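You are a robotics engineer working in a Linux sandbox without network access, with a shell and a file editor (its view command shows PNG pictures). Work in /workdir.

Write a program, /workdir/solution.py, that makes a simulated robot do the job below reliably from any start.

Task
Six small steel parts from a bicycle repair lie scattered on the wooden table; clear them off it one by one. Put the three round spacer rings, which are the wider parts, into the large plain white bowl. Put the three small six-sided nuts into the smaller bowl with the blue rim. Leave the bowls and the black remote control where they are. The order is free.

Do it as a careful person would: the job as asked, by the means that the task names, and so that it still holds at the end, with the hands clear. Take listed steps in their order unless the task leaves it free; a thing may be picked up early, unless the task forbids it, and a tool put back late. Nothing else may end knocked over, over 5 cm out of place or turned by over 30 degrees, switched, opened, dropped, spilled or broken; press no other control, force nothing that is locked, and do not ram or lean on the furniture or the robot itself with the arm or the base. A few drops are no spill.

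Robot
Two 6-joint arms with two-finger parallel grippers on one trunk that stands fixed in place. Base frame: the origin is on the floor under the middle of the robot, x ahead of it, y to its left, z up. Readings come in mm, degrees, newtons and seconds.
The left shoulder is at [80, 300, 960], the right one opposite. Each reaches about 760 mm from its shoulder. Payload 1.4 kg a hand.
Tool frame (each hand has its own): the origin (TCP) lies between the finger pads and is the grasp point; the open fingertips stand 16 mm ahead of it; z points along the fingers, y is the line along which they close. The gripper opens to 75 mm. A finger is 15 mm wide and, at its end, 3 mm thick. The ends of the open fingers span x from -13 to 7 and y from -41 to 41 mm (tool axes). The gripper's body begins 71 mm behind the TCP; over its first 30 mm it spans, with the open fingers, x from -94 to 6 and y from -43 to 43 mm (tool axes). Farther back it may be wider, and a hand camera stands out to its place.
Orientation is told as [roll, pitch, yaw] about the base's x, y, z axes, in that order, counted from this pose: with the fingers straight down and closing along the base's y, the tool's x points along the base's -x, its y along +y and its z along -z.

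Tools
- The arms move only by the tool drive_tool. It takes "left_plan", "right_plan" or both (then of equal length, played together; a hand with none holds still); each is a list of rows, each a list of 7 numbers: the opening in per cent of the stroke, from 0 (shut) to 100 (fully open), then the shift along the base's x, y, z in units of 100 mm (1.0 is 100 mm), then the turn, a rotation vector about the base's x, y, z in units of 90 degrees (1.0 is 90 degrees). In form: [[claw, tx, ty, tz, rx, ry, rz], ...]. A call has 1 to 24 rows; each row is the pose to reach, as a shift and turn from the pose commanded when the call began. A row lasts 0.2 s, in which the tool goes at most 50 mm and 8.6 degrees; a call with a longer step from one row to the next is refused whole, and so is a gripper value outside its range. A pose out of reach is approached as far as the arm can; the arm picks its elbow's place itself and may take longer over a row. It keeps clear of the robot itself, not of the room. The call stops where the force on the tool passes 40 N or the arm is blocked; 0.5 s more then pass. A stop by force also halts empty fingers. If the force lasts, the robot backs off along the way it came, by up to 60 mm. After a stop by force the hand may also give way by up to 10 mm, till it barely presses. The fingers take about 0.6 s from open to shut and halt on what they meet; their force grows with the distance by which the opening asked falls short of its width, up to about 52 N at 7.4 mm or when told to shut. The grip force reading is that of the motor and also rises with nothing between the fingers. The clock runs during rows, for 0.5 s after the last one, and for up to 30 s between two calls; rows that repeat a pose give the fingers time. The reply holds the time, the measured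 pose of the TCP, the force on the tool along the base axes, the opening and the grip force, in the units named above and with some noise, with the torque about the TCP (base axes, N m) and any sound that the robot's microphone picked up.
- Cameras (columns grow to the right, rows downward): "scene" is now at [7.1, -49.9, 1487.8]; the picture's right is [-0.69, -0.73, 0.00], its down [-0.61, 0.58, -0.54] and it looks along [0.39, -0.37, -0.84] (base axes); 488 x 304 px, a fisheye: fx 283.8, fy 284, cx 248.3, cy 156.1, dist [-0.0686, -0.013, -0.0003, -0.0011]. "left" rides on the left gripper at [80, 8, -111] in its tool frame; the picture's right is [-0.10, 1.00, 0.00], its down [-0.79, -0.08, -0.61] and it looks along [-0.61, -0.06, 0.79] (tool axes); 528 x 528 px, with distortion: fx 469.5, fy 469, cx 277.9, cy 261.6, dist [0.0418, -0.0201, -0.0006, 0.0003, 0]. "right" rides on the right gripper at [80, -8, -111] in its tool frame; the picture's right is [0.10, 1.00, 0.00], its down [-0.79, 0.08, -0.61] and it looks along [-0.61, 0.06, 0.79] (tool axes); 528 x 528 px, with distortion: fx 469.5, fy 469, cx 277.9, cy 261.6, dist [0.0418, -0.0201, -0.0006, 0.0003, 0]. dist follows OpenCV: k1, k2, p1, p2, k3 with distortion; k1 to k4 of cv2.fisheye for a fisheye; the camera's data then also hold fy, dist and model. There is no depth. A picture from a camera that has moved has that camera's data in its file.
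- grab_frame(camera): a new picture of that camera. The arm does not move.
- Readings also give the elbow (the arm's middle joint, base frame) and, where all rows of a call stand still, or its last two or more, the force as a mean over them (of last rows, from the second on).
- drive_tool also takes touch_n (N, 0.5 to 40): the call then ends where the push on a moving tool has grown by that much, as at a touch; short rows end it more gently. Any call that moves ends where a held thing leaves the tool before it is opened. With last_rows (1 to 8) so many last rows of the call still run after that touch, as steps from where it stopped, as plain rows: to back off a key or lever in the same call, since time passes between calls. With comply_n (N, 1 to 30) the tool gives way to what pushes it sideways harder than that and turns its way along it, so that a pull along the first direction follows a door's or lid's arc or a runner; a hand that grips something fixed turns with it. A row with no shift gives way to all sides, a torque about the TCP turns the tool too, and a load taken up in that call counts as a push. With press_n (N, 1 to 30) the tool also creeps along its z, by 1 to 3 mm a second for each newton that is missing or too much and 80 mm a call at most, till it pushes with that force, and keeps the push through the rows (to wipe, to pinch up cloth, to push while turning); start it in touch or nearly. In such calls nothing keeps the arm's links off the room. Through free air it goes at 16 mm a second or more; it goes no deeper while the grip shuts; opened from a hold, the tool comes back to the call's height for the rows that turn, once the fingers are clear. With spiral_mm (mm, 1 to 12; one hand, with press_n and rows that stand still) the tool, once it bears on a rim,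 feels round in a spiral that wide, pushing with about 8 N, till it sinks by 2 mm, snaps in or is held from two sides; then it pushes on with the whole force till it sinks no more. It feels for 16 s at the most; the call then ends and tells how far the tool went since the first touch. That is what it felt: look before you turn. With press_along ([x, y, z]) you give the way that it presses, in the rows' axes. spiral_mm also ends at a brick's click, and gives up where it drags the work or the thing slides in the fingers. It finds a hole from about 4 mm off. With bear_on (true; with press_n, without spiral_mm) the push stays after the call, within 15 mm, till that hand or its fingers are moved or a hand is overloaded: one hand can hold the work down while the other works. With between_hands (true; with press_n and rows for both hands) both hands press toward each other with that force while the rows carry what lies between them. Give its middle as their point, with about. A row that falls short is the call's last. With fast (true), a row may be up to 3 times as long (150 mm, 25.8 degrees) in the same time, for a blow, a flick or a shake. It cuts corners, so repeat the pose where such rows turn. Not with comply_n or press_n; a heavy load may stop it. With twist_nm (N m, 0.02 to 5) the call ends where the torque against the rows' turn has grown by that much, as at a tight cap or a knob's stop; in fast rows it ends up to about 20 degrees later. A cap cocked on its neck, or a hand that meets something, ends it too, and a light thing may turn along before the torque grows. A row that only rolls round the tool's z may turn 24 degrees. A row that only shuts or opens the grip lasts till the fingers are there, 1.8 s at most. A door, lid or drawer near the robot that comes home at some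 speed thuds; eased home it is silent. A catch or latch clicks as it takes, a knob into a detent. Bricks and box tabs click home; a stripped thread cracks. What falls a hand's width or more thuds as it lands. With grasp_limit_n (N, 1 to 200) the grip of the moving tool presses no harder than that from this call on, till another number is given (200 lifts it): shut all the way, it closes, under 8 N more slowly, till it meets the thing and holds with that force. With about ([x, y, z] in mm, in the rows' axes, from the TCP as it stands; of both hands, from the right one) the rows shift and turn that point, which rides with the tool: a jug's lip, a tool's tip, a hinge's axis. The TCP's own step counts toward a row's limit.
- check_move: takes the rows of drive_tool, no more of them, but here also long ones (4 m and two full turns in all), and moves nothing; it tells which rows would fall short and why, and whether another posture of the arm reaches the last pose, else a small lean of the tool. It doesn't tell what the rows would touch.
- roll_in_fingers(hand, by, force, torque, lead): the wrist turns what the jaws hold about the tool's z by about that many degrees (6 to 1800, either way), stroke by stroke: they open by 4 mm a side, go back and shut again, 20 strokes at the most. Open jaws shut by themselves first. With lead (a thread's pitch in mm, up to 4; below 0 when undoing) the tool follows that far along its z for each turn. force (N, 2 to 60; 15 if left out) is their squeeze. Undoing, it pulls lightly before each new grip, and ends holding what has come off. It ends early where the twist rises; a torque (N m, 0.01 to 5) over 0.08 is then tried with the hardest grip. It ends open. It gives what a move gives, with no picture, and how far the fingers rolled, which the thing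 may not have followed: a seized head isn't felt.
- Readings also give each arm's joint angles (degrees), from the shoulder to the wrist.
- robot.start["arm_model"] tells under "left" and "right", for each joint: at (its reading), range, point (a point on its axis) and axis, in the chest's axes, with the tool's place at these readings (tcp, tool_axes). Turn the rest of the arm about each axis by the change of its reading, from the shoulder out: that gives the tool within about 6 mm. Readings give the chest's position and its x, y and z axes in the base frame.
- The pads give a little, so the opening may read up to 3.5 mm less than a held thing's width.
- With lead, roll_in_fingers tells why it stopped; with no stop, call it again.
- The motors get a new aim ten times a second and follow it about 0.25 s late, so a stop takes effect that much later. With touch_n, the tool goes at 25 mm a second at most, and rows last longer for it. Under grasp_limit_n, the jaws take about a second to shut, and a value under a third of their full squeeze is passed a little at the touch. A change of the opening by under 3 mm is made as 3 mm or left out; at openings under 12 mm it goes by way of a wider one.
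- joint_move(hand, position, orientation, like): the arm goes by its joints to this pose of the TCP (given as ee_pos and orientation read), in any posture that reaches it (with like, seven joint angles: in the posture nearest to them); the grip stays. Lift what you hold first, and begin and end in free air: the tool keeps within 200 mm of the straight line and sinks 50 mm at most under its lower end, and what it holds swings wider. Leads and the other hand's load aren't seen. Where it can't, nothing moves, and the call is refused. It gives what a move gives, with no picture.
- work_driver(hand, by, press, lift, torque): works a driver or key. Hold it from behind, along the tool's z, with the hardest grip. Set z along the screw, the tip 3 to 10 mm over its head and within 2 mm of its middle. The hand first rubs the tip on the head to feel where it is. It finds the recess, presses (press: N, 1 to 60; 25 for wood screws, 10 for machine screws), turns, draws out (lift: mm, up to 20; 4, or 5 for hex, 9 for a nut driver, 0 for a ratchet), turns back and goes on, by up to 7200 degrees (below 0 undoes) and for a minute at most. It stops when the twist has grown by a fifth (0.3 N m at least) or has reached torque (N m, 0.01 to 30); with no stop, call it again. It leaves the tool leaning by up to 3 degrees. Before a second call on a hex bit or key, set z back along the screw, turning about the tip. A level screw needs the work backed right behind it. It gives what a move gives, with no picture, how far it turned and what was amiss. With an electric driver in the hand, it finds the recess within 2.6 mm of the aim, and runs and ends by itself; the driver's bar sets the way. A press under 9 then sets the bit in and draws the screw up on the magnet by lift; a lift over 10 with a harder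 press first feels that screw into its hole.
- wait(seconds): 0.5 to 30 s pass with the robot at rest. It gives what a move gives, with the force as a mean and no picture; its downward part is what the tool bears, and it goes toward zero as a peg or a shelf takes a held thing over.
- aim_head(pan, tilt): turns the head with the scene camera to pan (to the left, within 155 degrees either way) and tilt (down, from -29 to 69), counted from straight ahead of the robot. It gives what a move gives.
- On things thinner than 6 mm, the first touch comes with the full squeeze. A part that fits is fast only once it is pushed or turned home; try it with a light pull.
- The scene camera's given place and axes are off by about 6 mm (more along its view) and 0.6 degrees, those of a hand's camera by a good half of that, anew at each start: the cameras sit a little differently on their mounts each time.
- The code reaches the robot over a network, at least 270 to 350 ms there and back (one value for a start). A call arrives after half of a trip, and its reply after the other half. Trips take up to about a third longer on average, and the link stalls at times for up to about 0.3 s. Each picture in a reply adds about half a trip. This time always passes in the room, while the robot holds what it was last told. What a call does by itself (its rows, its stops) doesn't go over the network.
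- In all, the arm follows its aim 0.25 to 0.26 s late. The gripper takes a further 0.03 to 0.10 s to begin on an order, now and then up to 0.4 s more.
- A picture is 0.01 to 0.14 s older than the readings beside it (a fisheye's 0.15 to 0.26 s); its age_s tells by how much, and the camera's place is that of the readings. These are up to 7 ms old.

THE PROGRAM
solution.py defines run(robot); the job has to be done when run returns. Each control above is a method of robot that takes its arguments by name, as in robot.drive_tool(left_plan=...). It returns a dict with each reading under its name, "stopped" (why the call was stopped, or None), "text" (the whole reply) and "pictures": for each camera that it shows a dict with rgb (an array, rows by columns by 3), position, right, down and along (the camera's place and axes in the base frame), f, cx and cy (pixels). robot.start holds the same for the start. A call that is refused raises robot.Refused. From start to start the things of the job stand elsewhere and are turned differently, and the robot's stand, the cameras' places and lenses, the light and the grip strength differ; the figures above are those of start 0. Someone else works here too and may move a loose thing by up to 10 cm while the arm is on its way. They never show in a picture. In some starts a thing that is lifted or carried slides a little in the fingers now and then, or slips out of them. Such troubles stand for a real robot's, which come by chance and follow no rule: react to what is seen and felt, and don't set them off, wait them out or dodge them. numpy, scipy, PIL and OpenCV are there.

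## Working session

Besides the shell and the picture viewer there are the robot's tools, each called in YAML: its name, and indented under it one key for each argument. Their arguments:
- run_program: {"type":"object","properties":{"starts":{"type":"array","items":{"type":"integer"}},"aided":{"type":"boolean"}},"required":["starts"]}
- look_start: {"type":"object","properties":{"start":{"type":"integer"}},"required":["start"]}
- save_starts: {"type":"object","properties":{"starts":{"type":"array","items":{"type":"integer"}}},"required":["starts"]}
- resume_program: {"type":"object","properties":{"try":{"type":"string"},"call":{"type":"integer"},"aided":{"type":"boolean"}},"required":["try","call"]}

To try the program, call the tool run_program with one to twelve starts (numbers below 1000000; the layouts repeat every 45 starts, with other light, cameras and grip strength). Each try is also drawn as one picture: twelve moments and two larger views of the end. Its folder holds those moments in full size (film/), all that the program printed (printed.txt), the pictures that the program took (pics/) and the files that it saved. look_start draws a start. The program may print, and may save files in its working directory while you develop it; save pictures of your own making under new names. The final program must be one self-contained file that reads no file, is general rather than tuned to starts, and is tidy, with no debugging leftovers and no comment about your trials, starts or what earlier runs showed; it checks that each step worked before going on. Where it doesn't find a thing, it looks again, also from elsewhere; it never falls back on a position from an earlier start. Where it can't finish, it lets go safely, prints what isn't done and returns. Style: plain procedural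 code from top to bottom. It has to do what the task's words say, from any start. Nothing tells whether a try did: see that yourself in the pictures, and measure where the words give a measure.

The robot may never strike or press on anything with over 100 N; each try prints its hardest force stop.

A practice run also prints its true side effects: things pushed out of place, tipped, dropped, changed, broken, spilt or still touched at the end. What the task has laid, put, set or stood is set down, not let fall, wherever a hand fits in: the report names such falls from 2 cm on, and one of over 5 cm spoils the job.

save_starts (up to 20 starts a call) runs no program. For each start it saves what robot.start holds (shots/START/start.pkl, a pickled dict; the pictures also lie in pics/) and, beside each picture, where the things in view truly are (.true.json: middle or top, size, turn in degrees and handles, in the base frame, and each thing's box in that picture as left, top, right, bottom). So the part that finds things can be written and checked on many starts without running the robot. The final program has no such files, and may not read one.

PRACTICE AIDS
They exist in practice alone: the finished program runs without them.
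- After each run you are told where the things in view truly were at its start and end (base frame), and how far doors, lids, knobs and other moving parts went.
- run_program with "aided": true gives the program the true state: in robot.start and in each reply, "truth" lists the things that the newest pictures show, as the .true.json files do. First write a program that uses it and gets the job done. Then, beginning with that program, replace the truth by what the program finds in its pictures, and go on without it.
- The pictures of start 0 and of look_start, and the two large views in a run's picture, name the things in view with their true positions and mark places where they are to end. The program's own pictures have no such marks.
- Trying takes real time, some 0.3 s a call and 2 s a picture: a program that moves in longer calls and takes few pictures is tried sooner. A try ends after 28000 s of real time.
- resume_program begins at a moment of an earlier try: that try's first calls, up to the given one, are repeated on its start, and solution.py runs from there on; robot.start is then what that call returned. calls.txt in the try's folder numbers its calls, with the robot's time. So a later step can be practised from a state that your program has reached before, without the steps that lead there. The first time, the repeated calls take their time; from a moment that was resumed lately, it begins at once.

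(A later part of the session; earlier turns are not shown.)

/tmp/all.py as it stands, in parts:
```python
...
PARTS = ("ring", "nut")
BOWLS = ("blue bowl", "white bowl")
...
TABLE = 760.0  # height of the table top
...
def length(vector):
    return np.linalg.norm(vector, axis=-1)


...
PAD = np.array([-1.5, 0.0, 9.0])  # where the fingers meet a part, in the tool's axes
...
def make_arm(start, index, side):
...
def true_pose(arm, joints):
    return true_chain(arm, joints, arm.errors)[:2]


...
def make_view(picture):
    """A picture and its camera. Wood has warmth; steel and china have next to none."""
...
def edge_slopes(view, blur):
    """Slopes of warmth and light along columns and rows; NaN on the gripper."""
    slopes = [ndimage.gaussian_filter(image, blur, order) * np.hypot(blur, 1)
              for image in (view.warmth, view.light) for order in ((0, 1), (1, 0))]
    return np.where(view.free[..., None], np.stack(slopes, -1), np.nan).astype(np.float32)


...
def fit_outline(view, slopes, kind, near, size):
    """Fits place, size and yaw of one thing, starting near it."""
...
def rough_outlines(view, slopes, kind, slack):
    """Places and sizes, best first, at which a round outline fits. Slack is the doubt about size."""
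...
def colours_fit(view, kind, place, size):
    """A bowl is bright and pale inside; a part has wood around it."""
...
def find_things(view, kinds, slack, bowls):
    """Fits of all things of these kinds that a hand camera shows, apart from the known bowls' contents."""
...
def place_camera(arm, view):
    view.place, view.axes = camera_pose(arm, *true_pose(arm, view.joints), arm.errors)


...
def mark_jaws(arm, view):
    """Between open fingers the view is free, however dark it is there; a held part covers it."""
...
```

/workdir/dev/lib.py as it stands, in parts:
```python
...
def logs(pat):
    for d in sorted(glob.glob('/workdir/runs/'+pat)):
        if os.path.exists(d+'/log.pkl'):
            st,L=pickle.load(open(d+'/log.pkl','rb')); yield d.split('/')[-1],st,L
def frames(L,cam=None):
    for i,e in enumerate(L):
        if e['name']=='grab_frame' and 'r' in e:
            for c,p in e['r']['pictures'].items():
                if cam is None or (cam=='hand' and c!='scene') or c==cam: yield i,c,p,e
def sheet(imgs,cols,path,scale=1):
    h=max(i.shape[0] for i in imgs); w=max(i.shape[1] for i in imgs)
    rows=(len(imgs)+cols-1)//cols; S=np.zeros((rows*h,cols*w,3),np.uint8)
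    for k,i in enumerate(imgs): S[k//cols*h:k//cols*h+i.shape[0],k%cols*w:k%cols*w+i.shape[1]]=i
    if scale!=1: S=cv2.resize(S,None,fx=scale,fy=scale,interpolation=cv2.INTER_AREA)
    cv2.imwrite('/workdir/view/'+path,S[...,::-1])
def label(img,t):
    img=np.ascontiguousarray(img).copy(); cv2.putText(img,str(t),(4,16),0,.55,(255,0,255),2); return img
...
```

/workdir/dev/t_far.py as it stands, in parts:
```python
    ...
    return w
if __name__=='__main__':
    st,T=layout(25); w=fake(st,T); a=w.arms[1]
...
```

run_program:
  starts: [2033,2025,2031,2052,2065,2061,2062,2039,2054,2068,2066,2078]

```text
start 2033: the program ran to its end; ended at 437 s after 223 calls; force stops 0; side effects: none; picture: runs/027_start2033/film.png
truly, at the start (base frame, mm): stem spacer middle [350.0, 254.0, 765.0], turned 55.0 degrees; cereal bowl middle [442.0, -66.0, 796.0], turned 97.0 degrees; stem spacer middle [260.0, 33.0, 765.0], turned -139.0 degrees; stem spacer middle [248.0, -108.0, 765.0], turned 73.0 degrees; axle nut middle [499.0, -232.0, 764.0], turned 177.0 degrees; prep bowl middle [386.0, -249.0, 786.0], turned 76.0 degrees; axle nut middle [329.0, -138.0, 764.0], turned -33.0 degrees; axle nut middle [240.0, -361.0, 764.0], turned 140.0 degrees
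truly, at the end (base frame, mm): stem spacer middle [431.0, -86.0, 777.0], turned 3.0 degrees; cereal bowl middle [442.0, -66.0, 796.0], turned 97.0 degrees; stem spacer middle [428.0, -53.0, 772.0], turned -119.0 degrees; stem spacer middle [454.0, -69.0, 772.0], turned 107.0 degrees; axle nut middle [378.0, -263.0, 771.0], turned 164.0 degrees; prep bowl middle [386.0, -249.0, 786.0], turned 76.0 degrees; axle nut middle [383.0, -235.0, 775.0], turned -58.0 degrees; axle nut middle [395.0, -249.0, 771.0], turned -125.0 degrees
truly, parts that move: remote channel button slides from 0 (shut) to 4 (open) mm: -0 at the start, -0 to -0 on the way, -0 at the end; remote power button slides from 0 (shut) to 4 (open) mm: -0 at the start, -0 to -0 on the way, -0 at the end
The rings are in the white bowl.
The nuts are in the blue bowl.

start 2025: the program ran to its end; ended at 555 s after 306 calls; force stops 0; side effects: none; picture: runs/027_start2025/film.png
truly, at the start (base frame, mm): stem spacer middle [458.0, 4.0, 765.0], turned 144.0 degrees; cereal bowl middle [608.0, -57.0, 796.0], turned -115.0 degrees; stem spacer middle [411.0, -120.0, 765.0], turned 38.0 degrees; stem spacer middle [574.0, -218.0, 765.0], turned -35.0 degrees; axle nut middle [520.0, -226.0, 764.0], turned -85.0 degrees; prep bowl middle [718.0, -260.0, 786.0], turned 22.0 degrees; axle nut middle [581.0, -307.0, 764.0], turned -122.0 degrees
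truly, at the end (base frame, mm): stem spacer middle [612.0, -33.0, 777.0], turned 171.0 degrees; cereal bowl middle [608.0, -57.0, 796.0], turned -115.0 degrees; stem spacer middle [627.0, -56.0, 772.0], turned 34.0 degrees; stem spacer middle [597.0, -76.0, 772.0], turned -22.0 degrees; prep bowl middle [716.0, -262.0, 786.0], turned 21.0 degrees; axle nut middle [737.0, -262.0, 787.0], turned -94.0 degrees
truly, parts that move: remote power button slides from 0 (shut) to 4 (open) mm: -0 at the start, -0 to -0 on the way, -0 at the end; remote channel button slides from 0 (shut) to 4 (open) mm: -0 at the start, -0 to -0 on the way, -0 at the end
The rings are in the white bowl.
The nuts are in the blue bowl.

start 2031: the program ran to its end; ended at 466 s after 239 calls; force stops 0; side effects: none; picture: runs/027_start2031/film.png
truly, at the start (base frame, mm): stem spacer middle [558.0, 172.0, 765.0], turned -71.0 degrees; cereal bowl middle [498.0, -36.0, 796.0], turned -77.0 degrees; stem spacer middle [343.0, 77.0, 765.0], turned 8.0 degrees; stem spacer middle [308.0, -76.0, 765.0], turned 9.0 degrees; axle nut middle [321.0, -155.0, 764.0], turned 120.0 degrees; prep bowl middle [515.0, -201.0, 786.0], turned 2.0 degrees; axle nut middle [370.0, -158.0, 764.0], turned 139.0 degrees; axle nut middle [429.0, -302.0, 764.0], turned -30.0 degrees
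truly, at the end (base frame, mm): stem spacer middle [486.0, -54.0, 777.0], turned -93.0 degrees; cereal bowl middle [498.0, -36.0, 796.0], turned -77.0 degrees; stem spacer middle [481.0, -22.0, 772.0], turned -19.0 degrees; stem spacer middle [514.0, -33.0, 772.0], turned -1.0 degrees; axle nut middle [526.0, -200.0, 771.0], turned 100.0 degrees; prep bowl middle [515.0, -201.0, 786.0], turned 2.0 degrees; axle nut middle [507.0, -211.0, 771.0], turned -14.0 degrees
truly, parts that move: remote power button slides from 0 (shut) to 4 (open) mm: -0 at the start, -0 to -0 on the way, -0 at the end; remote channel button slides from 0 (shut) to 4 (open) mm: -0 at the start, -0 to -0 on the way, -0 at the end
The rings are in the white bowl.
The nuts are in the blue bowl.

start 2052: the program ran to its end; ended at 472 s after 244 calls; force stops 0; side effects: none; picture: runs/027_start2052/film.png
truly, at the start (base frame, mm): stem spacer middle [294.0, 187.0, 765.0], turned -30.0 degrees; cereal bowl middle [506.0, -18.0, 796.0], turned 96.0 degrees; stem spacer middle [343.0, 31.0, 765.0], turned 79.0 degrees; stem spacer middle [379.0, -101.0, 765.0], turned 86.0 degrees; axle nut middle [388.0, -230.0, 764.0], turned 125.0 degrees; prep bowl middle [510.0, -208.0, 786.0], turned 127.0 degrees; axle nut middle [295.0, -135.0, 764.0], turned 126.0 degrees; axle nut middle [264.0, -278.0, 764.0], turned -31.0 degrees
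truly, at the end (base frame, mm): stem spacer middle [520.0, -20.0, 772.0], turned -78.0 degrees; cereal bowl middle [506.0, -18.0, 796.0], turned 96.0 degrees; stem spacer middle [491.0, -3.0, 772.0], turned 86.0 degrees; stem spacer middle [494.0, -35.0, 778.0], turned 91.0 degrees; axle nut middle [502.0, -215.0, 771.0], turned 104.0 degrees; prep bowl middle [510.0, -208.0, 786.0], turned 127.0 degrees; axle nut middle [514.0, -193.0, 775.0], turned 87.0 degrees; axle nut middle [522.0, -209.0, 771.0], turned 52.0 degrees
truly, parts that move: remote power button slides from 0 (shut) to 4 (open) mm: -0 at the start, -0 to -0 on the way, -0 at the end; remote channel button slides from 0 (shut) to 4 (open) mm: -0 at the start, -0 to -0 on the way, -0 at the end
The rings are in the white bowl.
The nuts are in the blue bowl.

start 2065: the program ran to its end; ended at 434 s after 230 calls; force stops 0; side effects: none; picture: runs/027_start2065/film.png
truly, at the start (base frame, mm): stem spacer middle [517.0, 136.0, 765.0], turned -15.0 degrees; cereal bowl middle [480.0, -26.0, 796.0], turned -10.0 degrees; stem spacer middle [290.0, 195.0, 765.0], turned -22.0 degrees; stem spacer middle [339.0, -177.0, 765.0], turned 78.0 degrees; axle nut middle [527.0, -179.0, 764.0], turned -111.0 degrees; prep bowl middle [438.0, -212.0, 786.0], turned -9.0 degrees; axle nut middle [344.0, -227.0, 764.0], turned -130.0 degrees; axle nut middle [264.0, -261.0, 764.0], turned 121.0 degrees
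truly, at the end (base frame, mm): stem spacer middle [469.0, -45.0, 777.0], turned -43.0 degrees; cereal bowl middle [480.0, -26.0, 796.0], turned -10.0 degrees; stem spacer middle [497.0, -28.0, 772.0], turned -61.0 degrees; stem spacer middle [465.0, -16.0, 772.0], turned 83.0 degrees; axle nut middle [426.0, -223.0, 771.0], turned -125.0 degrees; prep bowl middle [438.0, -212.0, 786.0], turned -9.0 degrees; axle nut middle [432.0, -201.0, 771.0], turned -133.0 degrees; axle nut middle [449.0, -211.0, 771.0], turned 45.0 degrees
truly, parts that move: remote power button slides from 0 (shut) to 4 (open) mm: -0 at the start, -0 to -0 on the way, -0 at the end; remote channel button slides from 0 (shut) to 4 (open) mm: -0 at the start, -0 to -0 on the way, -0 at the end
The rings are in the white bowl.
The nuts are in the blue bowl.

start 2061: the program ran to its end; ended at 413 s after 222 calls; force stops 0; side effects: none; picture: runs/027_start2061/film.png
truly, at the start (base frame, mm): stem spacer middle [304.0, 287.0, 765.0], turned 175.0 degrees; cereal bowl middle [548.0, 59.0, 796.0], turned -67.0 degrees; stem spacer middle [355.0, 159.0, 765.0], turned 64.0 degrees; stem spacer middle [351.0, -41.0, 765.0], turned 76.0 degrees; prep bowl middle [464.0, -190.0, 786.0], turned -22.0 degrees; axle nut middle [267.0, -218.0, 764.0], turned -96.0 degrees; axle nut middle [315.0, -328.0, 764.0], turned 128.0 degrees
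truly, at the end (base frame, mm): stem spacer middle [564.0, 59.0, 772.0], turned 166.0 degrees; cereal bowl middle [548.0, 59.0, 796.0], turned -67.0 degrees; stem spacer middle [535.0, 42.0, 772.0], turned 67.0 degrees; stem spacer middle [534.0, 76.0, 772.0], turned 94.0 degrees; axle nut middle [454.0, -200.0, 775.0], turned 116.0 degrees; prep bowl middle [464.0, -190.0, 786.0], turned -22.0 degrees; axle nut middle [476.0, -189.0, 771.0], turned -141.0 degrees; axle nut middle [456.0, -182.0, 771.0], turned 153.0 degrees
truly, parts that move: remote channel button slides from 0 (shut) to 4 (open) mm: -0 at the start, -0 to -0 on the way, -0 at the end; remote power button slides from 0 (shut) to 4 (open) mm: -0 at the start, -0 to -0 on the way, -0 at the end
The rings are in the white bowl.
The nuts are in the blue bowl.

start 2062: the program ran to its end; ended at 483 s after 258 calls; force stops 0; side effects: none; picture: runs/027_start2062/film.png
truly, at the start (base frame, mm): stem spacer middle [459.0, 317.0, 765.0], turned 23.0 degrees; cereal bowl middle [552.0, 134.0, 796.0], turned 120.0 degrees; stem spacer middle [407.0, 168.0, 765.0], turned -55.0 degrees; stem spacer middle [410.0, 53.0, 765.0], turned -125.0 degrees; axle nut middle [537.0, -208.0, 764.0], turned 11.0 degrees; prep bowl middle [517.0, -119.0, 786.0], turned -102.0 degrees; axle nut middle [292.0, -215.0, 764.0], turned -136.0 degrees; axle nut middle [291.0, -265.0, 764.0], turned 65.0 degrees
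truly, at the end (base frame, mm): stem spacer middle [538.0, 119.0, 777.0], turned -5.0 degrees; cereal bowl middle [552.0, 134.0, 796.0], turned 120.0 degrees; stem spacer middle [567.0, 133.0, 772.0], turned -59.0 degrees; stem spacer middle [535.0, 147.0, 772.0], turned -110.0 degrees; axle nut middle [510.0, -129.0, 775.0], turned 137.0 degrees; prep bowl middle [517.0, -119.0, 786.0], turned -102.0 degrees; axle nut middle [513.0, -100.0, 777.0], turned -155.0 degrees; axle nut middle [527.0, -119.0, 771.0], turned 22.0 degrees
truly, parts that move: remote power button slides from 0 (shut) to 4 (open) mm: -0 at the start, -0 to -0 on the way, -0 at the end; remote channel button slides from 0 (shut) to 4 (open) mm: -0 at the start, -0 to -0 on the way, -0 at the end
The rings are in the white bowl.
The nuts are in the blue bowl.

start 2039: the program ran to its end; ended at 425 s after 226 calls; force stops 0; side effects: none; picture: runs/027_start2039/film.png
truly, at the start (base frame, mm): stem spacer middle [474.0, 114.0, 765.0], turned -147.0 degrees; cereal bowl middle [612.0, 26.0, 796.0], turned -75.0 degrees; stem spacer middle [294.0, 90.0, 765.0], turned 178.0 degrees; stem spacer middle [311.0, -103.0, 765.0], turned 39.0 degrees; axle nut middle [362.0, -162.0, 764.0], turned -2.0 degrees; prep bowl middle [479.0, -203.0, 786.0], turned -19.0 degrees; axle nut middle [383.0, -128.0, 764.0], turned -178.0 degrees; axle nut middle [435.0, -333.0, 764.0], turned 163.0 degrees
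truly, at the end (base frame, mm): stem spacer middle [612.0, 2.0, 779.0], turned -128.0 degrees; cereal bowl middle [612.0, 26.0, 796.0], turned -75.0 degrees; stem spacer middle [634.0, 27.0, 772.0], turned -134.0 degrees; stem spacer middle [600.0, 22.0, 772.0], turned 102.0 degrees; axle nut middle [490.0, -203.0, 771.0], turned -24.0 degrees; prep bowl middle [479.0, -203.0, 786.0], turned -19.0 degrees; axle nut middle [468.0, -213.0, 771.0], turned 161.0 degrees
truly, parts that move: remote power button slides from 0 (shut) to 4 (open) mm: -0 at the start, -0 to -0 on the way, -0 at the end; remote channel button slides from 0 (shut) to 4 (open) mm: -0 at the start, -0 to -0 on the way, -0 at the end
The rings are in the white bowl.
The nuts are in the blue bowl.

start 2054: the program ran to its end; ended at 463 s after 242 calls; force stops 0; side effects: none; picture: runs/027_start2054/film.png
truly, at the start (base frame, mm): stem spacer middle [486.0, 326.0, 765.0], turned 112.0 degrees; cereal bowl middle [546.0, 120.0, 796.0], turned 174.0 degrees; stem spacer middle [417.0, 108.0, 765.0], turned 128.0 degrees; stem spacer middle [423.0, 26.0, 765.0], turned 58.0 degrees; axle nut middle [320.0, -215.0, 764.0], turned 2.0 degrees; prep bowl middle [536.0, -131.0, 786.0], turned 7.0 degrees; axle nut middle [355.0, -61.0, 764.0], turned 131.0 degrees; axle nut middle [351.0, -296.0, 764.0], turned 11.0 degrees
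truly, at the end (base frame, mm): stem spacer middle [536.0, 103.0, 772.0], turned 65.0 degrees; cereal bowl middle [546.0, 120.0, 796.0], turned 174.0 degrees; stem spacer middle [561.0, 123.0, 772.0], turned 91.0 degrees; stem spacer middle [531.0, 136.0, 772.0], turned 116.0 degrees; axle nut middle [526.0, -142.0, 771.0], turned -10.0 degrees; prep bowl middle [536.0, -131.0, 786.0], turned 7.0 degrees; axle nut middle [535.0, -115.0, 771.0], turned 120.0 degrees; axle nut middle [550.0, -132.0, 771.0], turned 44.0 degrees
truly, parts that move: remote power button slides from 0 (shut) to 4 (open) mm: -0 at the start, -0 to -0 on the way, -0 at the end; remote channel button slides from 0 (shut) to 4 (open) mm: -0 at the start, -0 to -0 on the way, -0 at the end
The rings are in the white bowl.
The nuts are in the blue bowl.

start 2068: the program ran to its end; ended at 497 s after 257 calls; force stops 0; side effects: none; picture: runs/027_start2068/film.png
truly, at the start (base frame, mm): stem spacer middle [471.0, 242.0, 765.0], turned 101.0 degrees; cereal bowl middle [619.0, 36.0, 796.0], turned -172.0 degrees; stem spacer middle [328.0, -11.0, 765.0], turned 141.0 degrees; stem spacer middle [403.0, -83.0, 765.0], turned 154.0 degrees; axle nut middle [439.0, -248.0, 764.0], turned 5.0 degrees; prep bowl middle [525.0, -175.0, 786.0], turned 91.0 degrees; axle nut middle [308.0, -143.0, 764.0], turned 74.0 degrees; axle nut middle [337.0, -265.0, 764.0], turned 92.0 degrees
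truly, at the end (base frame, mm): stem spacer middle [615.0, 12.0, 777.0], turned 101.0 degrees; cereal bowl middle [619.0, 36.0, 796.0], turned -172.0 degrees; stem spacer middle [635.0, 32.0, 772.0], turned 158.0 degrees; stem spacer middle [603.0, 51.0, 772.0], turned 156.0 degrees; axle nut middle [512.0, -185.0, 771.0], turned -13.0 degrees; prep bowl middle [525.0, -175.0, 786.0], turned 91.0 degrees; axle nut middle [536.0, -175.0, 771.0], turned 47.0 degrees; axle nut middle [526.0, -165.0, 776.0], turned 99.0 degrees
truly, parts that move: remote channel button slides from 0 (shut) to 4 (open) mm: -0 at the start, -0 to -0 on the way, -0 at the end; remote power button slides from 0 (shut) to 4 (open) mm: -0 at the start, -0 to -0 on the way, -0 at the end
The rings are in the white bowl.
The nuts are in the blue bowl.

start 2066: the program ran to its end; ended at 429 s after 224 calls; force stops 0; side effects: none; picture: runs/027_start2066/film.png
truly, at the start (base frame, mm): stem spacer middle [339.0, 121.0, 765.0], turned 144.0 degrees; cereal bowl middle [514.0, 6.0, 796.0], turned -69.0 degrees; stem spacer middle [317.0, 13.0, 765.0], turned -74.0 degrees; stem spacer middle [340.0, -137.0, 765.0], turned 137.0 degrees; axle nut middle [414.0, -193.0, 764.0], turned 85.0 degrees; prep bowl middle [532.0, -166.0, 786.0], turned 92.0 degrees; axle nut middle [428.0, -266.0, 764.0], turned -163.0 degrees; axle nut middle [273.0, -313.0, 764.0], turned -24.0 degrees
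truly, at the end (base frame, mm): stem spacer middle [499.0, 17.0, 772.0], turned 155.0 degrees; cereal bowl middle [514.0, 6.0, 796.0], turned -69.0 degrees; stem spacer middle [530.0, 6.0, 772.0], turned -58.0 degrees; stem spacer middle [503.0, -10.0, 778.0], turned 123.0 degrees; prep bowl middle [532.0, -166.0, 786.0], turned 92.0 degrees; axle nut middle [541.0, -169.0, 771.0], turned 51.0 degrees
truly, parts that move: remote channel button slides from 0 (shut) to 4 (open) mm: -0 at the start, -0 to -0 on the way, -0 at the end; remote power button slides from 0 (shut) to 4 (open) mm: -0 at the start, -0 to -0 on the way, -0 at the end
The rings are in the white bowl.
The nuts are in the blue bowl.

start 2078: the program ran to its end; ended at 435 s after 223 calls; force stops 0; side effects: none; picture: runs/027_start2078/film.png
truly, at the start (base frame, mm): stem spacer middle [350.0, 254.0, 765.0], turned 55.0 degrees; cereal bowl middle [442.0, -66.0, 796.0], turned 97.0 degrees; stem spacer middle [260.0, 33.0, 765.0], turned -139.0 degrees; stem spacer middle [248.0, -108.0, 765.0], turned 73.0 degrees; axle nut middle [499.0, -232.0, 764.0], turned 177.0 degrees; prep bowl middle [386.0, -249.0, 786.0], turned 76.0 degrees; axle nut middle [329.0, -138.0, 764.0], turned -33.0 degrees
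truly, at the end (base frame, mm): stem spacer middle [431.0, -84.0, 778.0], turned 16.0 degrees; cereal bowl middle [442.0, -66.0, 796.0], turned 97.0 degrees; stem spacer middle [426.0, -51.0, 772.0], turned -130.0 degrees; stem spacer middle [453.0, -69.0, 772.0], turned 88.0 degrees; axle nut middle [379.0, -256.0, 775.0], turned 172.0 degrees; prep bowl middle [386.0, -249.0, 786.0], turned 76.0 degrees; axle nut middle [378.0, -237.0, 771.0], turned -67.0 degrees; axle nut middle [398.0, -247.0, 771.0], turned -128.0 degrees
truly, parts that move: remote channel button slides from 0 (shut) to 4 (open) mm: -0 at the start, -0 to -0 on the way, -0 at the end; remote power button slides from 0 (shut) to 4 (open) mm: -0 at the start, -0 to -0 on the way, -0 at the end
The rings are in the white bowl.
The nuts are in the blue bowl.
```

```bash
cd /workdir; cp -r dev/src dev/src_027; cat > dev/odd.sh <<'E'
cd /workdir/runs; for d in $1; do grep -E -B1 "FAILED|STOPPED|REFUSED|SWEEP|NO ARM" $d/notes.txt | grep -v "^--" | cut -c1-130 | sed "s/^/${d##*start}/"; done
E
sh dev/odd.sh "027_*"
```

```text
2025  52 look right seen [] GONE n5
2025  52 pick right nut 5 [345.3  -1.2] FAILED present False width 46.9 elbow 93.6
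2031  98 look right seen [] GONE n9
2031  98 pick right nut 9 [ 436.8 -300.6] FAILED present False width 47.5 elbow 104.0
2052  21 look left seen ['r4', 'r6']
2052  21 REFUSED joint_move it found no way there; nothing moved
2052  50 look right seen [] GONE n0
2052  50 pick right nut 0 [ 251.7 -277.5] FAILED present False width 45.2 elbow 151.3
2054  51 look right seen [] GONE n1
2054  51 pick right nut 1 [ 317.  -213.6] FAILED present False width 45.1 elbow 132.4
2061  21 look left seen ['r4', 'r5'] NEW r5 [361.9 160.3]
2061  21 REFUSED joint_move it found no way there; nothing moved
2062  87 look right seen [] GONE n1
2062  87 pick right nut 1 [ 274.  -214.1] FAILED present False width 47.7 elbow 143.1
2065  21 look left seen ['r3', 'r4'] NEW r4 [517.9 142.8]
2065  21 REFUSED joint_move it found no way there; nothing moved
```

run_program:
  starts: [2035,2036,2037,2038,2040,2041,2042,2043,2044,2045,2046,2047]

```text
start 2035: the program ran to its end; ended at 498 s after 246 calls; force stops 0; side effects: none; picture: runs/028_start2035/film.png
truly, at the start (base frame, mm): stem spacer middle [712.0, 241.0, 765.0], turned 57.0 degrees; cereal bowl middle [692.0, 43.0, 796.0], turned -10.0 degrees; stem spacer middle [491.0, 77.0, 765.0], turned 132.0 degrees; stem spacer middle [502.0, -5.0, 765.0], turned -39.0 degrees; prep bowl middle [649.0, -161.0, 786.0], turned -161.0 degrees; axle nut middle [574.0, -284.0, 764.0], turned -156.0 degrees; axle nut middle [475.0, -335.0, 764.0], turned 61.0 degrees
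truly, at the end (base frame, mm): cereal bowl middle [690.0, 42.0, 796.0], turned -13.0 degrees; axle nut middle [652.0, -160.0, 787.0], turned -147.0 degrees; prep bowl middle [648.0, -162.0, 786.0], turned -161.0 degrees
truly, parts that move: remote power button slides from 0 (shut) to 4 (open) mm: -0 at the start, -0 to -0 on the way, -0 at the end; remote channel button slides from 0 (shut) to 4 (open) mm: -0 at the start, -0 to -0 on the way, -0 at the end
The rings are in the white bowl.
The nuts are in the blue bowl.

start 2036: the program ran to its end; ended at 467 s after 239 calls; force stops 0; side effects: none; picture: runs/028_start2036/film.png
truly, at the start (base frame, mm): stem spacer middle [610.0, 177.0, 765.0], turned -59.0 degrees; cereal bowl middle [707.0, -30.0, 796.0], turned 31.0 degrees; stem spacer middle [479.0, -113.0, 765.0], turned 96.0 degrees; stem spacer middle [470.0, -180.0, 765.0], turned -84.0 degrees; axle nut middle [466.0, -315.0, 764.0], turned 98.0 degrees; prep bowl middle [745.0, -246.0, 786.0], turned 38.0 degrees; axle nut middle [480.0, -383.0, 764.0], turned -119.0 degrees
truly, at the end (base frame, mm): stem spacer middle [725.0, -46.0, 781.0], turned -70.0 degrees; cereal bowl middle [702.0, -30.0, 796.0], turned 31.0 degrees; stem spacer middle [713.0, -8.0, 778.0], turned 80.0 degrees; prep bowl middle [742.0, -246.0, 786.0], turned 36.0 degrees; axle nut middle [771.0, -241.0, 786.0], turned -139.0 degrees
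truly, parts that move: remote channel button slides from 0 (shut) to 4 (open) mm: -0 at the start, -0 to -0 on the way, -0 at the end; remote power button slides from 0 (shut) to 4 (open) mm: -0 at the start, -0 to -0 on the way, -0 at the end
The rings are in the white bowl.
The nuts are in the blue bowl.

start 2037: the program ran to its end; ended at 484 s after 264 calls; force stops 0; side effects: axle nut was let fall 2 cm into its place; picture: runs/028_start2037/film.png
truly, at the start (base frame, mm): stem spacer middle [581.0, 130.0, 765.0], turned 63.0 degrees; cereal bowl middle [732.0, 40.0, 796.0], turned 29.0 degrees; stem spacer middle [458.0, 27.0, 765.0], turned -125.0 degrees; stem spacer middle [479.0, -130.0, 765.0], turned 128.0 degrees; axle nut middle [591.0, -295.0, 764.0], turned 77.0 degrees; prep bowl middle [774.0, -203.0, 786.0], turned 97.0 degrees; axle nut middle [562.0, -169.0, 764.0], turned -166.0 degrees; axle nut middle [479.0, -234.0, 764.0], turned 129.0 degrees
truly, at the end (base frame, mm): stem spacer middle [733.0, 42.0, 792.0], turned 57.0 degrees; cereal bowl middle [732.0, 40.0, 796.0], turned 30.0 degrees; prep bowl middle [775.0, -204.0, 786.0], turned 94.0 degrees
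truly, parts that move: remote channel button slides from 0 (shut) to 4 (open) mm: -0 at the start, -0 to -0 on the way, -0 at the end; remote power button slides from 0 (shut) to 4 (open) mm: -0 at the start, -0 to -0 on the way, -0 at the end
The rings are in the white bowl.
The nuts are in the blue bowl.

start 2038: the program ran to its end; ended at 572 s after 311 calls; force stops 0; side effects: none; picture: runs/028_start2038/film.png
truly, at the start (base frame, mm): stem spacer middle [553.0, 300.0, 765.0], turned -130.0 degrees; cereal bowl middle [691.0, 162.0, 796.0], turned -78.0 degrees; stem spacer middle [514.0, 162.0, 765.0], turned -129.0 degrees; stem spacer middle [545.0, 89.0, 765.0], turned 92.0 degrees; axle nut middle [502.0, -130.0, 764.0], turned 66.0 degrees; prep bowl middle [649.0, -53.0, 786.0], turned -51.0 degrees; axle nut middle [431.0, -63.0, 764.0], turned 75.0 degrees
truly, at the end (base frame, mm): cereal bowl middle [689.0, 165.0, 796.0], turned -75.0 degrees; stem spacer middle [698.0, 164.0, 782.0], turned 126.0 degrees; prep bowl middle [650.0, -54.0, 786.0], turned -54.0 degrees; axle nut middle [666.0, -49.0, 771.0], turned 33.0 degrees; axle nut middle [648.0, -57.0, 775.0], turned 158.0 degrees
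truly, parts that move: remote channel button slides from 0 (shut) to 4 (open) mm: -0 at the start, -0 to -0 on the way, -0 at the end; remote power button slides from 0 (shut) to 4 (open) mm: -0 at the start, -0 to -0 on the way, -0 at the end
The rings are in the white bowl.
The nuts are in the blue bowl.

start 2040: the program ran to its end; ended at 529 s after 285 calls; force stops 0; side effects: stem spacer was let fall 3 cm into its place; stem spacer was let fall 2 cm into its place; picture: runs/028_start2040/film.png
truly, at the start (base frame, mm): stem spacer middle [574.0, 57.0, 765.0], turned 169.0 degrees; cereal bowl middle [741.0, -11.0, 796.0], turned -36.0 degrees; stem spacer middle [470.0, 46.0, 765.0], turned -169.0 degrees; stem spacer middle [553.0, -158.0, 765.0], turned -80.0 degrees; axle nut middle [652.0, -363.0, 764.0], turned -47.0 degrees; prep bowl middle [673.0, -236.0, 786.0], turned -41.0 degrees; axle nut middle [483.0, -302.0, 764.0], turned -97.0 degrees; axle nut middle [607.0, -354.0, 764.0], turned 3.0 degrees
truly, at the end (base frame, mm): stem spacer middle [729.0, -18.0, 778.0], turned 137.0 degrees; cereal bowl middle [737.0, -10.0, 796.0], turned -38.0 degrees; stem spacer middle [760.0, 7.0, 782.0], turned -52.0 degrees; prep bowl middle [673.0, -236.0, 786.0], turned -41.0 degrees
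truly, parts that move: remote channel button slides from 0 (shut) to 4 (open) mm: -0 at the start, -0 to -0 on the way, -0 at the end; remote power button slides from 0 (shut) to 4 (open) mm: -0 at the start, -0 to -0 on the way, -0 at the end
The rings are in the white bowl.
The nuts are in the blue bowl.

start 2041: the program ran to its end; ended at 449 s after 232 calls; force stops 0; side effects: none; picture: runs/028_start2041/film.png
truly, at the start (base frame, mm): stem spacer middle [617.0, 162.0, 765.0], turned 25.0 degrees; cereal bowl middle [677.0, 40.0, 796.0], turned -175.0 degrees; stem spacer middle [487.0, 56.0, 765.0], turned -90.0 degrees; stem spacer middle [467.0, -12.0, 765.0], turned -99.0 degrees; axle nut middle [633.0, -296.0, 764.0], turned 84.0 degrees; prep bowl middle [708.0, -194.0, 786.0], turned 50.0 degrees; axle nut middle [485.0, -79.0, 764.0], turned 142.0 degrees; axle nut middle [463.0, -223.0, 764.0], turned 62.0 degrees
truly, at the end (base frame, mm): stem spacer middle [675.0, 42.0, 782.0], turned 39.0 degrees; cereal bowl middle [677.0, 40.0, 796.0], turned -175.0 degrees; prep bowl middle [708.0, -194.0, 786.0], turned 50.0 degrees
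truly, parts that move: remote power button slides from 0 (shut) to 4 (open) mm: -0 at the start, -0 to -0 on the way, -0 at the end; remote channel button slides from 0 (shut) to 4 (open) mm: -0 at the start, -0 to -0 on the way, -0 at the end
The rings are in the white bowl.
The nuts are in the blue bowl.

start 2042: the program ran to its end; ended at 513 s after 279 calls; force stops 0; side effects: none; picture: runs/028_start2042/film.png
truly, at the start (base frame, mm): stem spacer middle [404.0, 172.0, 765.0], turned -89.0 degrees; cereal bowl middle [565.0, -25.0, 796.0], turned 1.0 degrees; stem spacer middle [450.0, 90.0, 765.0], turned -82.0 degrees; stem spacer middle [369.0, -72.0, 765.0], turned 107.0 degrees; axle nut middle [563.0, -291.0, 764.0], turned 23.0 degrees; prep bowl middle [479.0, -197.0, 786.0], turned -87.0 degrees; axle nut middle [385.0, -207.0, 764.0], turned -114.0 degrees; axle nut middle [433.0, -282.0, 764.0], turned 41.0 degrees
truly, at the end (base frame, mm): stem spacer middle [551.0, -10.0, 772.0], turned -91.0 degrees; cereal bowl middle [565.0, -25.0, 796.0], turned 1.0 degrees; stem spacer middle [549.0, -42.0, 777.0], turned -87.0 degrees; stem spacer middle [582.0, -24.0, 772.0], turned 88.0 degrees; axle nut middle [468.0, -209.0, 771.0], turned 46.0 degrees; prep bowl middle [479.0, -197.0, 786.0], turned -87.0 degrees; axle nut middle [490.0, -198.0, 771.0], turned -76.0 degrees; axle nut middle [479.0, -182.0, 775.0], turned 38.0 degrees
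truly, parts that move: remote channel button slides from 0 (shut) to 4 (open) mm: -0 at the start, -0 to -0 on the way, -0 at the end; remote power button slides from 0 (shut) to 4 (open) mm: -0 at the start, -0 to -0 on the way, -0 at the end
The rings are in the white bowl.
The nuts are in the blue bowl.

start 2043: the program ran to its end; ended at 445 s after 225 calls; force stops 0; side effects: axle nut was let fall 3 cm into its place; axle nut was let fall 2 cm into its place; picture: runs/028_start2043/film.png
truly, at the start (base frame, mm): stem spacer middle [600.0, 357.0, 765.0], turned 136.0 degrees; cereal bowl middle [710.0, 217.0, 796.0], turned 93.0 degrees; stem spacer middle [498.0, 221.0, 765.0], turned -111.0 degrees; stem spacer middle [486.0, 127.0, 765.0], turned 126.0 degrees; prep bowl middle [768.0, 11.0, 786.0], turned 119.0 degrees
truly, at the end (base frame, mm): cereal bowl middle [710.0, 217.0, 796.0], turned 93.0 degrees; axle nut middle [757.0, 17.0, 787.0], turned 9.0 degrees; prep bowl middle [766.0, 12.0, 786.0], turned 116.0 degrees
truly, parts that move: remote power button slides from 0 (shut) to 4 (open) mm: -0 at the start, -0 to -0 on the way, -0 at the end; remote channel button slides from 0 (shut) to 4 (open) mm: -0 at the start, -0 to -0 on the way, -0 at the end
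The rings are in the white bowl.
The nuts are in the blue bowl.

start 2044: the program ran to its end; ended at 419 s after 229 calls; force stops 0; side effects: none; picture: runs/028_start2044/film.png
truly, at the start (base frame, mm): stem spacer middle [573.0, 269.0, 765.0], turned 20.0 degrees; cereal bowl middle [542.0, 125.0, 796.0], turned 175.0 degrees; stem spacer middle [488.0, 238.0, 765.0], turned 30.0 degrees; stem spacer middle [544.0, -52.0, 765.0], turned 124.0 degrees; axle nut middle [548.0, -246.0, 764.0], turned 83.0 degrees; prep bowl middle [772.0, -75.0, 786.0], turned -77.0 degrees; axle nut middle [495.0, -114.0, 764.0], turned -71.0 degrees; axle nut middle [608.0, -280.0, 764.0], turned -20.0 degrees
truly, at the end (base frame, mm): stem spacer middle [529.0, 107.0, 777.0], turned 2.0 degrees; cereal bowl middle [542.0, 125.0, 796.0], turned 175.0 degrees; stem spacer middle [558.0, 123.0, 772.0], turned 72.0 degrees; stem spacer middle [529.0, 135.0, 772.0], turned 126.0 degrees; prep bowl middle [771.0, -76.0, 786.0], turned -76.0 degrees; axle nut middle [781.0, -80.0, 787.0], turned -17.0 degrees
truly, parts that move: remote power button slides from 0 (shut) to 4 (open) mm: -0 at the start, -0 to -0 on the way, -0 at the end; remote channel button slides from 0 (shut) to 4 (open) mm: -0 at the start, -0 to -0 on the way, -0 at the end
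The rings are in the white bowl.
The nuts are in the blue bowl.

start 2045: the program ran to its end; ended at 461 s after 242 calls; force stops 0; side effects: none; picture: runs/028_start2045/film.png
truly, at the start (base frame, mm): stem spacer middle [574.0, 78.0, 765.0], turned -64.0 degrees; cereal bowl middle [616.0, -66.0, 796.0], turned 95.0 degrees; stem spacer middle [415.0, 41.0, 765.0], turned -139.0 degrees; stem spacer middle [417.0, -238.0, 765.0], turned 38.0 degrees; axle nut middle [597.0, -348.0, 764.0], turned 76.0 degrees; prep bowl middle [549.0, -244.0, 786.0], turned 141.0 degrees; axle nut middle [452.0, -335.0, 764.0], turned 7.0 degrees; axle nut middle [515.0, -420.0, 764.0], turned -158.0 degrees
truly, at the end (base frame, mm): stem spacer middle [623.0, -66.0, 782.0], turned -71.0 degrees; cereal bowl middle [616.0, -66.0, 796.0], turned 96.0 degrees; stem spacer middle [604.0, -47.0, 772.0], turned 30.0 degrees; axle nut middle [554.0, -262.0, 776.0], turned 71.0 degrees; prep bowl middle [549.0, -244.0, 786.0], turned 141.0 degrees; axle nut middle [560.0, -248.0, 771.0], turned 23.0 degrees; axle nut middle [543.0, -236.0, 771.0], turned -136.0 degrees
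truly, parts that move: remote power button slides from 0 (shut) to 4 (open) mm: -0 at the start, -0 to -0 on the way, -0 at the end; remote channel button slides from 0 (shut) to 4 (open) mm: -0 at the start, -0 to -0 on the way, -0 at the end
The rings are in the white bowl.
The nuts are in the blue bowl.

start 2046: the program ran to its end; ended at 451 s after 241 calls; force stops 0; side effects: none; picture: runs/028_start2046/film.png
truly, at the start (base frame, mm): stem spacer middle [420.0, 191.0, 765.0], turned -136.0 degrees; cereal bowl middle [633.0, 35.0, 796.0], turned 157.0 degrees; stem spacer middle [485.0, 91.0, 765.0], turned 49.0 degrees; stem spacer middle [347.0, -53.0, 765.0], turned 33.0 degrees; axle nut middle [381.0, -190.0, 764.0], turned -86.0 degrees; prep bowl middle [568.0, -159.0, 786.0], turned 122.0 degrees; axle nut middle [425.0, -181.0, 764.0], turned 57.0 degrees
truly, at the end (base frame, mm): cereal bowl middle [633.0, 35.0, 796.0], turned 157.0 degrees; stem spacer middle [623.0, 38.0, 782.0], turned 42.0 degrees; axle nut middle [578.0, -159.0, 771.0], turned -74.0 degrees; prep bowl middle [568.0, -159.0, 786.0], turned 122.0 degrees; axle nut middle [562.0, -172.0, 771.0], turned 57.0 degrees
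truly, parts that move: remote channel button slides from 0 (shut) to 4 (open) mm: -0 at the start, -0 to -0 on the way, -0 at the end; remote power button slides from 0 (shut) to 4 (open) mm: -0 at the start, -0 to -0 on the way, -0 at the end
The rings are in the white bowl.
The nuts are in the blue bowl.

start 2047: the program ran to its end; ended at 450 s after 234 calls; force stops 0; side effects: none; picture: runs/028_start2047/film.png
truly, at the start (base frame, mm): stem spacer middle [560.0, 428.0, 765.0], turned 177.0 degrees; cereal bowl middle [614.0, 231.0, 796.0], turned -9.0 degrees; stem spacer middle [467.0, 195.0, 765.0], turned 142.0 degrees; stem spacer middle [400.0, 107.0, 765.0], turned 118.0 degrees; axle nut middle [481.0, -70.0, 764.0], turned 49.0 degrees; prep bowl middle [616.0, 4.0, 786.0], turned -108.0 degrees; axle nut middle [373.0, 169.0, 764.0], turned 101.0 degrees; axle nut middle [364.0, -140.0, 764.0], turned -14.0 degrees
truly, at the end (base frame, mm): stem spacer middle [599.0, 217.0, 778.0], turned 157.0 degrees; cereal bowl middle [614.0, 231.0, 796.0], turned -9.0 degrees; stem spacer middle [603.0, 244.0, 772.0], turned 150.0 degrees; stem spacer middle [632.0, 228.0, 772.0], turned 135.0 degrees; axle nut middle [617.0, 3.0, 779.0], turned 56.0 degrees; prep bowl middle [616.0, 5.0, 786.0], turned -107.0 degrees; axle nut middle [630.0, 2.0, 771.0], turned 140.0 degrees; axle nut middle [606.0, 0.0, 771.0], turned -47.0 degrees
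truly, parts that move: remote channel button slides from 0 (shut) to 4 (open) mm: -0 at the start, -0 to -0 on the way, -0 at the end; remote power button slides from 0 (shut) to 4 (open) mm: -0 at the start, -0 to -0 on the way, -0 at the end
The rings are in the white bowl.
The nuts are in the blue bowl.
```

```bash
cd /workdir/dev; export OMP_NUM_THREADS=1 OPENBLAS_NUM_THREADS=1; sh odd.sh "028_*"; k=0; for a in "2031 98" "2052 50" "2054 51" "2062 87"; do set -- $a; python3 t_over.py 027_start$1 $2 | grep -E "cam|dist 1[0-9][0-9]" | cut -c1-90; cp ../view/show.png /tmp/p$k.png; k=$((k+1)); done; python3 -c "
import cv2,numpy as np
cv2.imwrite('/workdir/view/show.png',np.hstack([cv2.imread('/tmp/p%d.png'%k)[:330] for k in range(4)]))"
```

```text
2038  80 look right seen ['n11'] NEW n11 [571.4 -93.3] GONE n0
2038  80 pick right nut 0 [ 506.  -131.7] FAILED present False width 47.7 elbow 62.1
2038 215 pick left ring 5 [553.   84.9] OK present True width 28.8 elbow 59.2 cost 4.0 open 58.0 head -24 tilt 20
2038 216 STOPPED drive_tool stopped in row 13 (left hand): the held thing left the tool; the commanded pose is now the measured one
2038 216 BRING FAILED ring width 0.0 [606.  161.6 903. ]
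2040 208 look right seen [] GONE r9
2040 208 pick right ring 9 [561.8  61.7] FAILED present False width 59.4 elbow 46.4
2042  48 look right seen [] GONE n1
2042  48 pick right nut 1 [ 373.8 -205.1] FAILED present False width 47.0 elbow 129.4
2042  99 look right seen [] GONE n2
2042  99 pick right nut 2 [ 420.9 -281.3] FAILED present False width 46.6 elbow 112.5
2045  48 look right seen ['n2'] GONE n1
2045  48 pick right nut 1 [ 458.6 -337.3] FAILED present False width 47.2 elbow 96.0
2046  97 look right seen ['n9'] NEW n9 [ 458.9 -245.7] GONE n1
2046  97 pick right nut 1 [ 514.9 -282.3] FAILED present False width 47.3 elbow 78.0
2047  47 look left seen [] GONE n0
2047  47 pick left nut 0 [ 366.1 -134.7] FAILED present False width 45.1 elbow 39.7
98 right cam [ 339.5 -311.2  893.2] err [ 0.1 -0.2  0.  -1.3 -0.1  0.3 -0.1  0.3  0.3 -4.1
50 right cam [ 208.2 -373.   875.3] err [ 0.2  0.   0.   2.2 -0.1 -2.3  0.1  0.1  0.   0.8
51 right cam [ 234.9 -268.9  886.3] err [ 0.4 -0.1  0.1  0.1  0.2  0.3 -0.   0.2  0.2 -1.3
    nut [ 349.1 -295.8] size 1.02 score 1.26 share 0.45 col True dist 172
87 right cam [ 254.4 -314.6  874.7] err [-0.2  0.4  0.2  3.9  0.3  0.2  0.   0.7  0.2 -1.3
```

View /workdir/view/show.png

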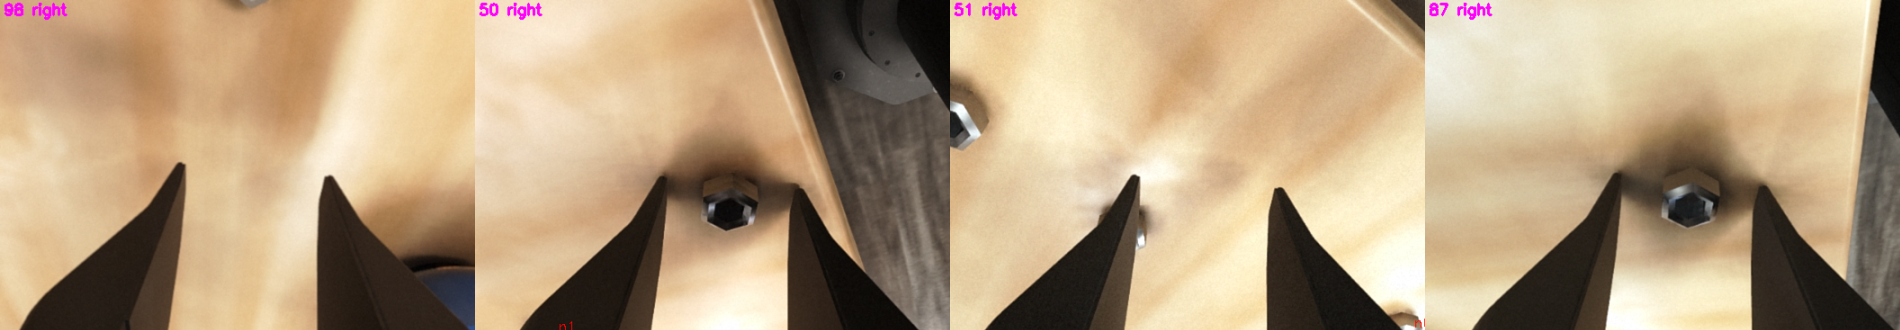

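```bash
cd /workdir/dev; export OMP_NUM_THREADS=1 OPENBLAS_NUM_THREADS=1; cat > t_close.py <<'E'
"""t_close.py RUNS : close-ups in which the present code finds no part between the jaws."""
from lib import *
import multiprocessing as mp
def job(name):
    out=[]; n=0
    for name,st,L in logs(name):
        arms={s:make_arm(st,i,s) for i,s in enumerate(('right','left'))}; opening={}
        for i,e in enumerate(L):
            if e['name']=='drive_tool':
                for s in arms:
                    if s+'_plan' in e['k']: opening[s]=e['k'][s+'_plan'][-1][0]*.75
            if 'state' not in e: continue
            (c,p),=e['r']['pictures'].items(); s=e['state']; a=arms[c]; a.errors=s['errors']; a.width=e['last'][c+'_width']; a.opening=opening.get(c,75)
            place,axes=true_pose(a,s['joints']); pad=place+axes@PAD
            if pad[2]>TABLE+45 or not a.opening: continue
            n+=1
            if any(seen and k in PARTS and length(pl-pad[:2])<25 for k,_,pl,_,seen in s['things']) and not ALL: continue
            v=make_view(p); v.joints=s['joints']; place_camera(a,v); mark_jaws(a,v)
            bowls=[Record(kind=k,place=pl) for k,_,pl,pr,_ in s['things'] if pr and k in BOWLS]
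            fits=[f for f in find_things(v,PARTS,0.06,bowls) if length(f.place-pad[:2])<25]
            if not fits:
                coarse,fine=edge_slopes(v,1.8),edge_slopes(v,1.0); txt=''
                for k in PARTS:
                    for pl,sz in [r for r in rough_outlines(v,coarse,k,0.06) if length(r[0]-pad[:2])<25][:1]:
                        f=fit_outline(v,fine,k,pl,sz); txt+=' %s sz %.2f sc %.2f sh %.2f col %d;'%(k,f.size,f.score,f.share,colours_fit(v,k,pl,sz))
                out.append(('%s %d'%(name.replace('_start',' '),i+1),txt,p['rgb'][90:330,140:410].copy()))
    return n,out
ALL=len(sys.argv)>2
if __name__=='__main__':
    names=[d.split('/')[-1] for d in sorted(glob.glob('/workdir/runs/'+sys.argv[1]))]
    with mp.Pool(2) as P: res=P.map(job,names)
    out=[o for n,r in res for o in r]; print(sum(n for n,r in res),'close-ups',len(out),'without a part')
    for o in out: print(o[0],o[1])
    sheet([label(o[2],o[0]) for o in out[:28]],7,'show.png',0.9)
E
timeout 570 python3 t_close.py "02[5-8]_*"
```

```text
634 close-ups 74 without a part
025 453 154 
025 453 159 
025 465 169 
025 468 134 
025 468 139 
025 468 144 
025 468 165 
025 468 171 
025 475 106 
025 475 110 
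025 475 142 
025 475 199 
025 482 102 
025 482 108 
025 482 113 
025 520 43 
025 520 135 
025 520 141 
025 520 146 
025 520 153 
025 520 181 
025 520 235 
026 2025 48  nut sz 1.01 sc 0.36 sh 1.00 col 1;
026 2026 217  nut sz 0.46 sc 0.83 sh 1.00 col 1;
026 2026 223 
026 2028 104 
026 2028 216 
026 2028 223 
026 2032 220 
026 2032 226 
026 2032 231 
026 2033 57  ring sz 1.02 sc 0.33 sh 0.51 col 0; nut sz 1.01 sc 0.40 sh 0.62 col 0;
026 2033 64  ring sz 1.03 sc 0.36 sh 0.54 col 0;
026 2033 71  ring sz 1.02 sc 0.35 sh 0.57 col 0;
026 2033 78 
026 2033 261 
026 2033 293  nut sz 1.01 sc 0.69 sh 1.00 col 0;
026 2033 325  ring sz 0.91 sc 0.51 sh 0.46 col 0; nut sz 1.01 sc 0.58 sh 1.00 col 1;
026 2033 331 
026 2033 363  ring sz 0.89 sc 0.47 sh 0.47 col 0; nut sz 1.01 sc 0.66 sh 1.00 col 1;
026 2033 369 
026 2033 407 
026 2033 445 
026 2033 483 
026 2033 515  nut sz 1.01 sc 0.70 sh 1.00 col 1;
026 2033 553 
026 2033 591 
026 2033 629 
026 2033 667 
026 468 79 
026 468 102 
026 468 108 
026 468 113 
026 468 160 
027 2025 48  nut sz 0.97 sc 0.34 sh 1.00 col 1;
027 2025 52 
027 2031 98 
027 2052 50  ring sz 0.99 sc 0.34 sh 0.76 col 1; nut sz 1.00 sc 0.97 sh 1.00 col 0;
027 2054 51 
027 2062 87  ring sz 1.05 sc 0.25 sh 0.84 col 1; nut sz 1.01 sc 1.11 sh 1.00 col 0;
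027 2062 149  ring sz 0.97 sc 0.34 sh 0.68 col 0; nut sz 0.84 sc 0.78 sh 1.00 col 0;
028 2035 112 
028 2035 117 
028 2035 210 
028 2035 215 
028 2040 208 
028 2042 48 
028 2042 99  ring sz 1.02 sc 0.36 sh 0.74 col 1; nut sz 1.00 sc 1.09 sh 1.00 col 0;
028 2043 81 
028 2043 102 
028 2043 108 
028 2045 48 
028 2045 207 
028 2046 97 
```

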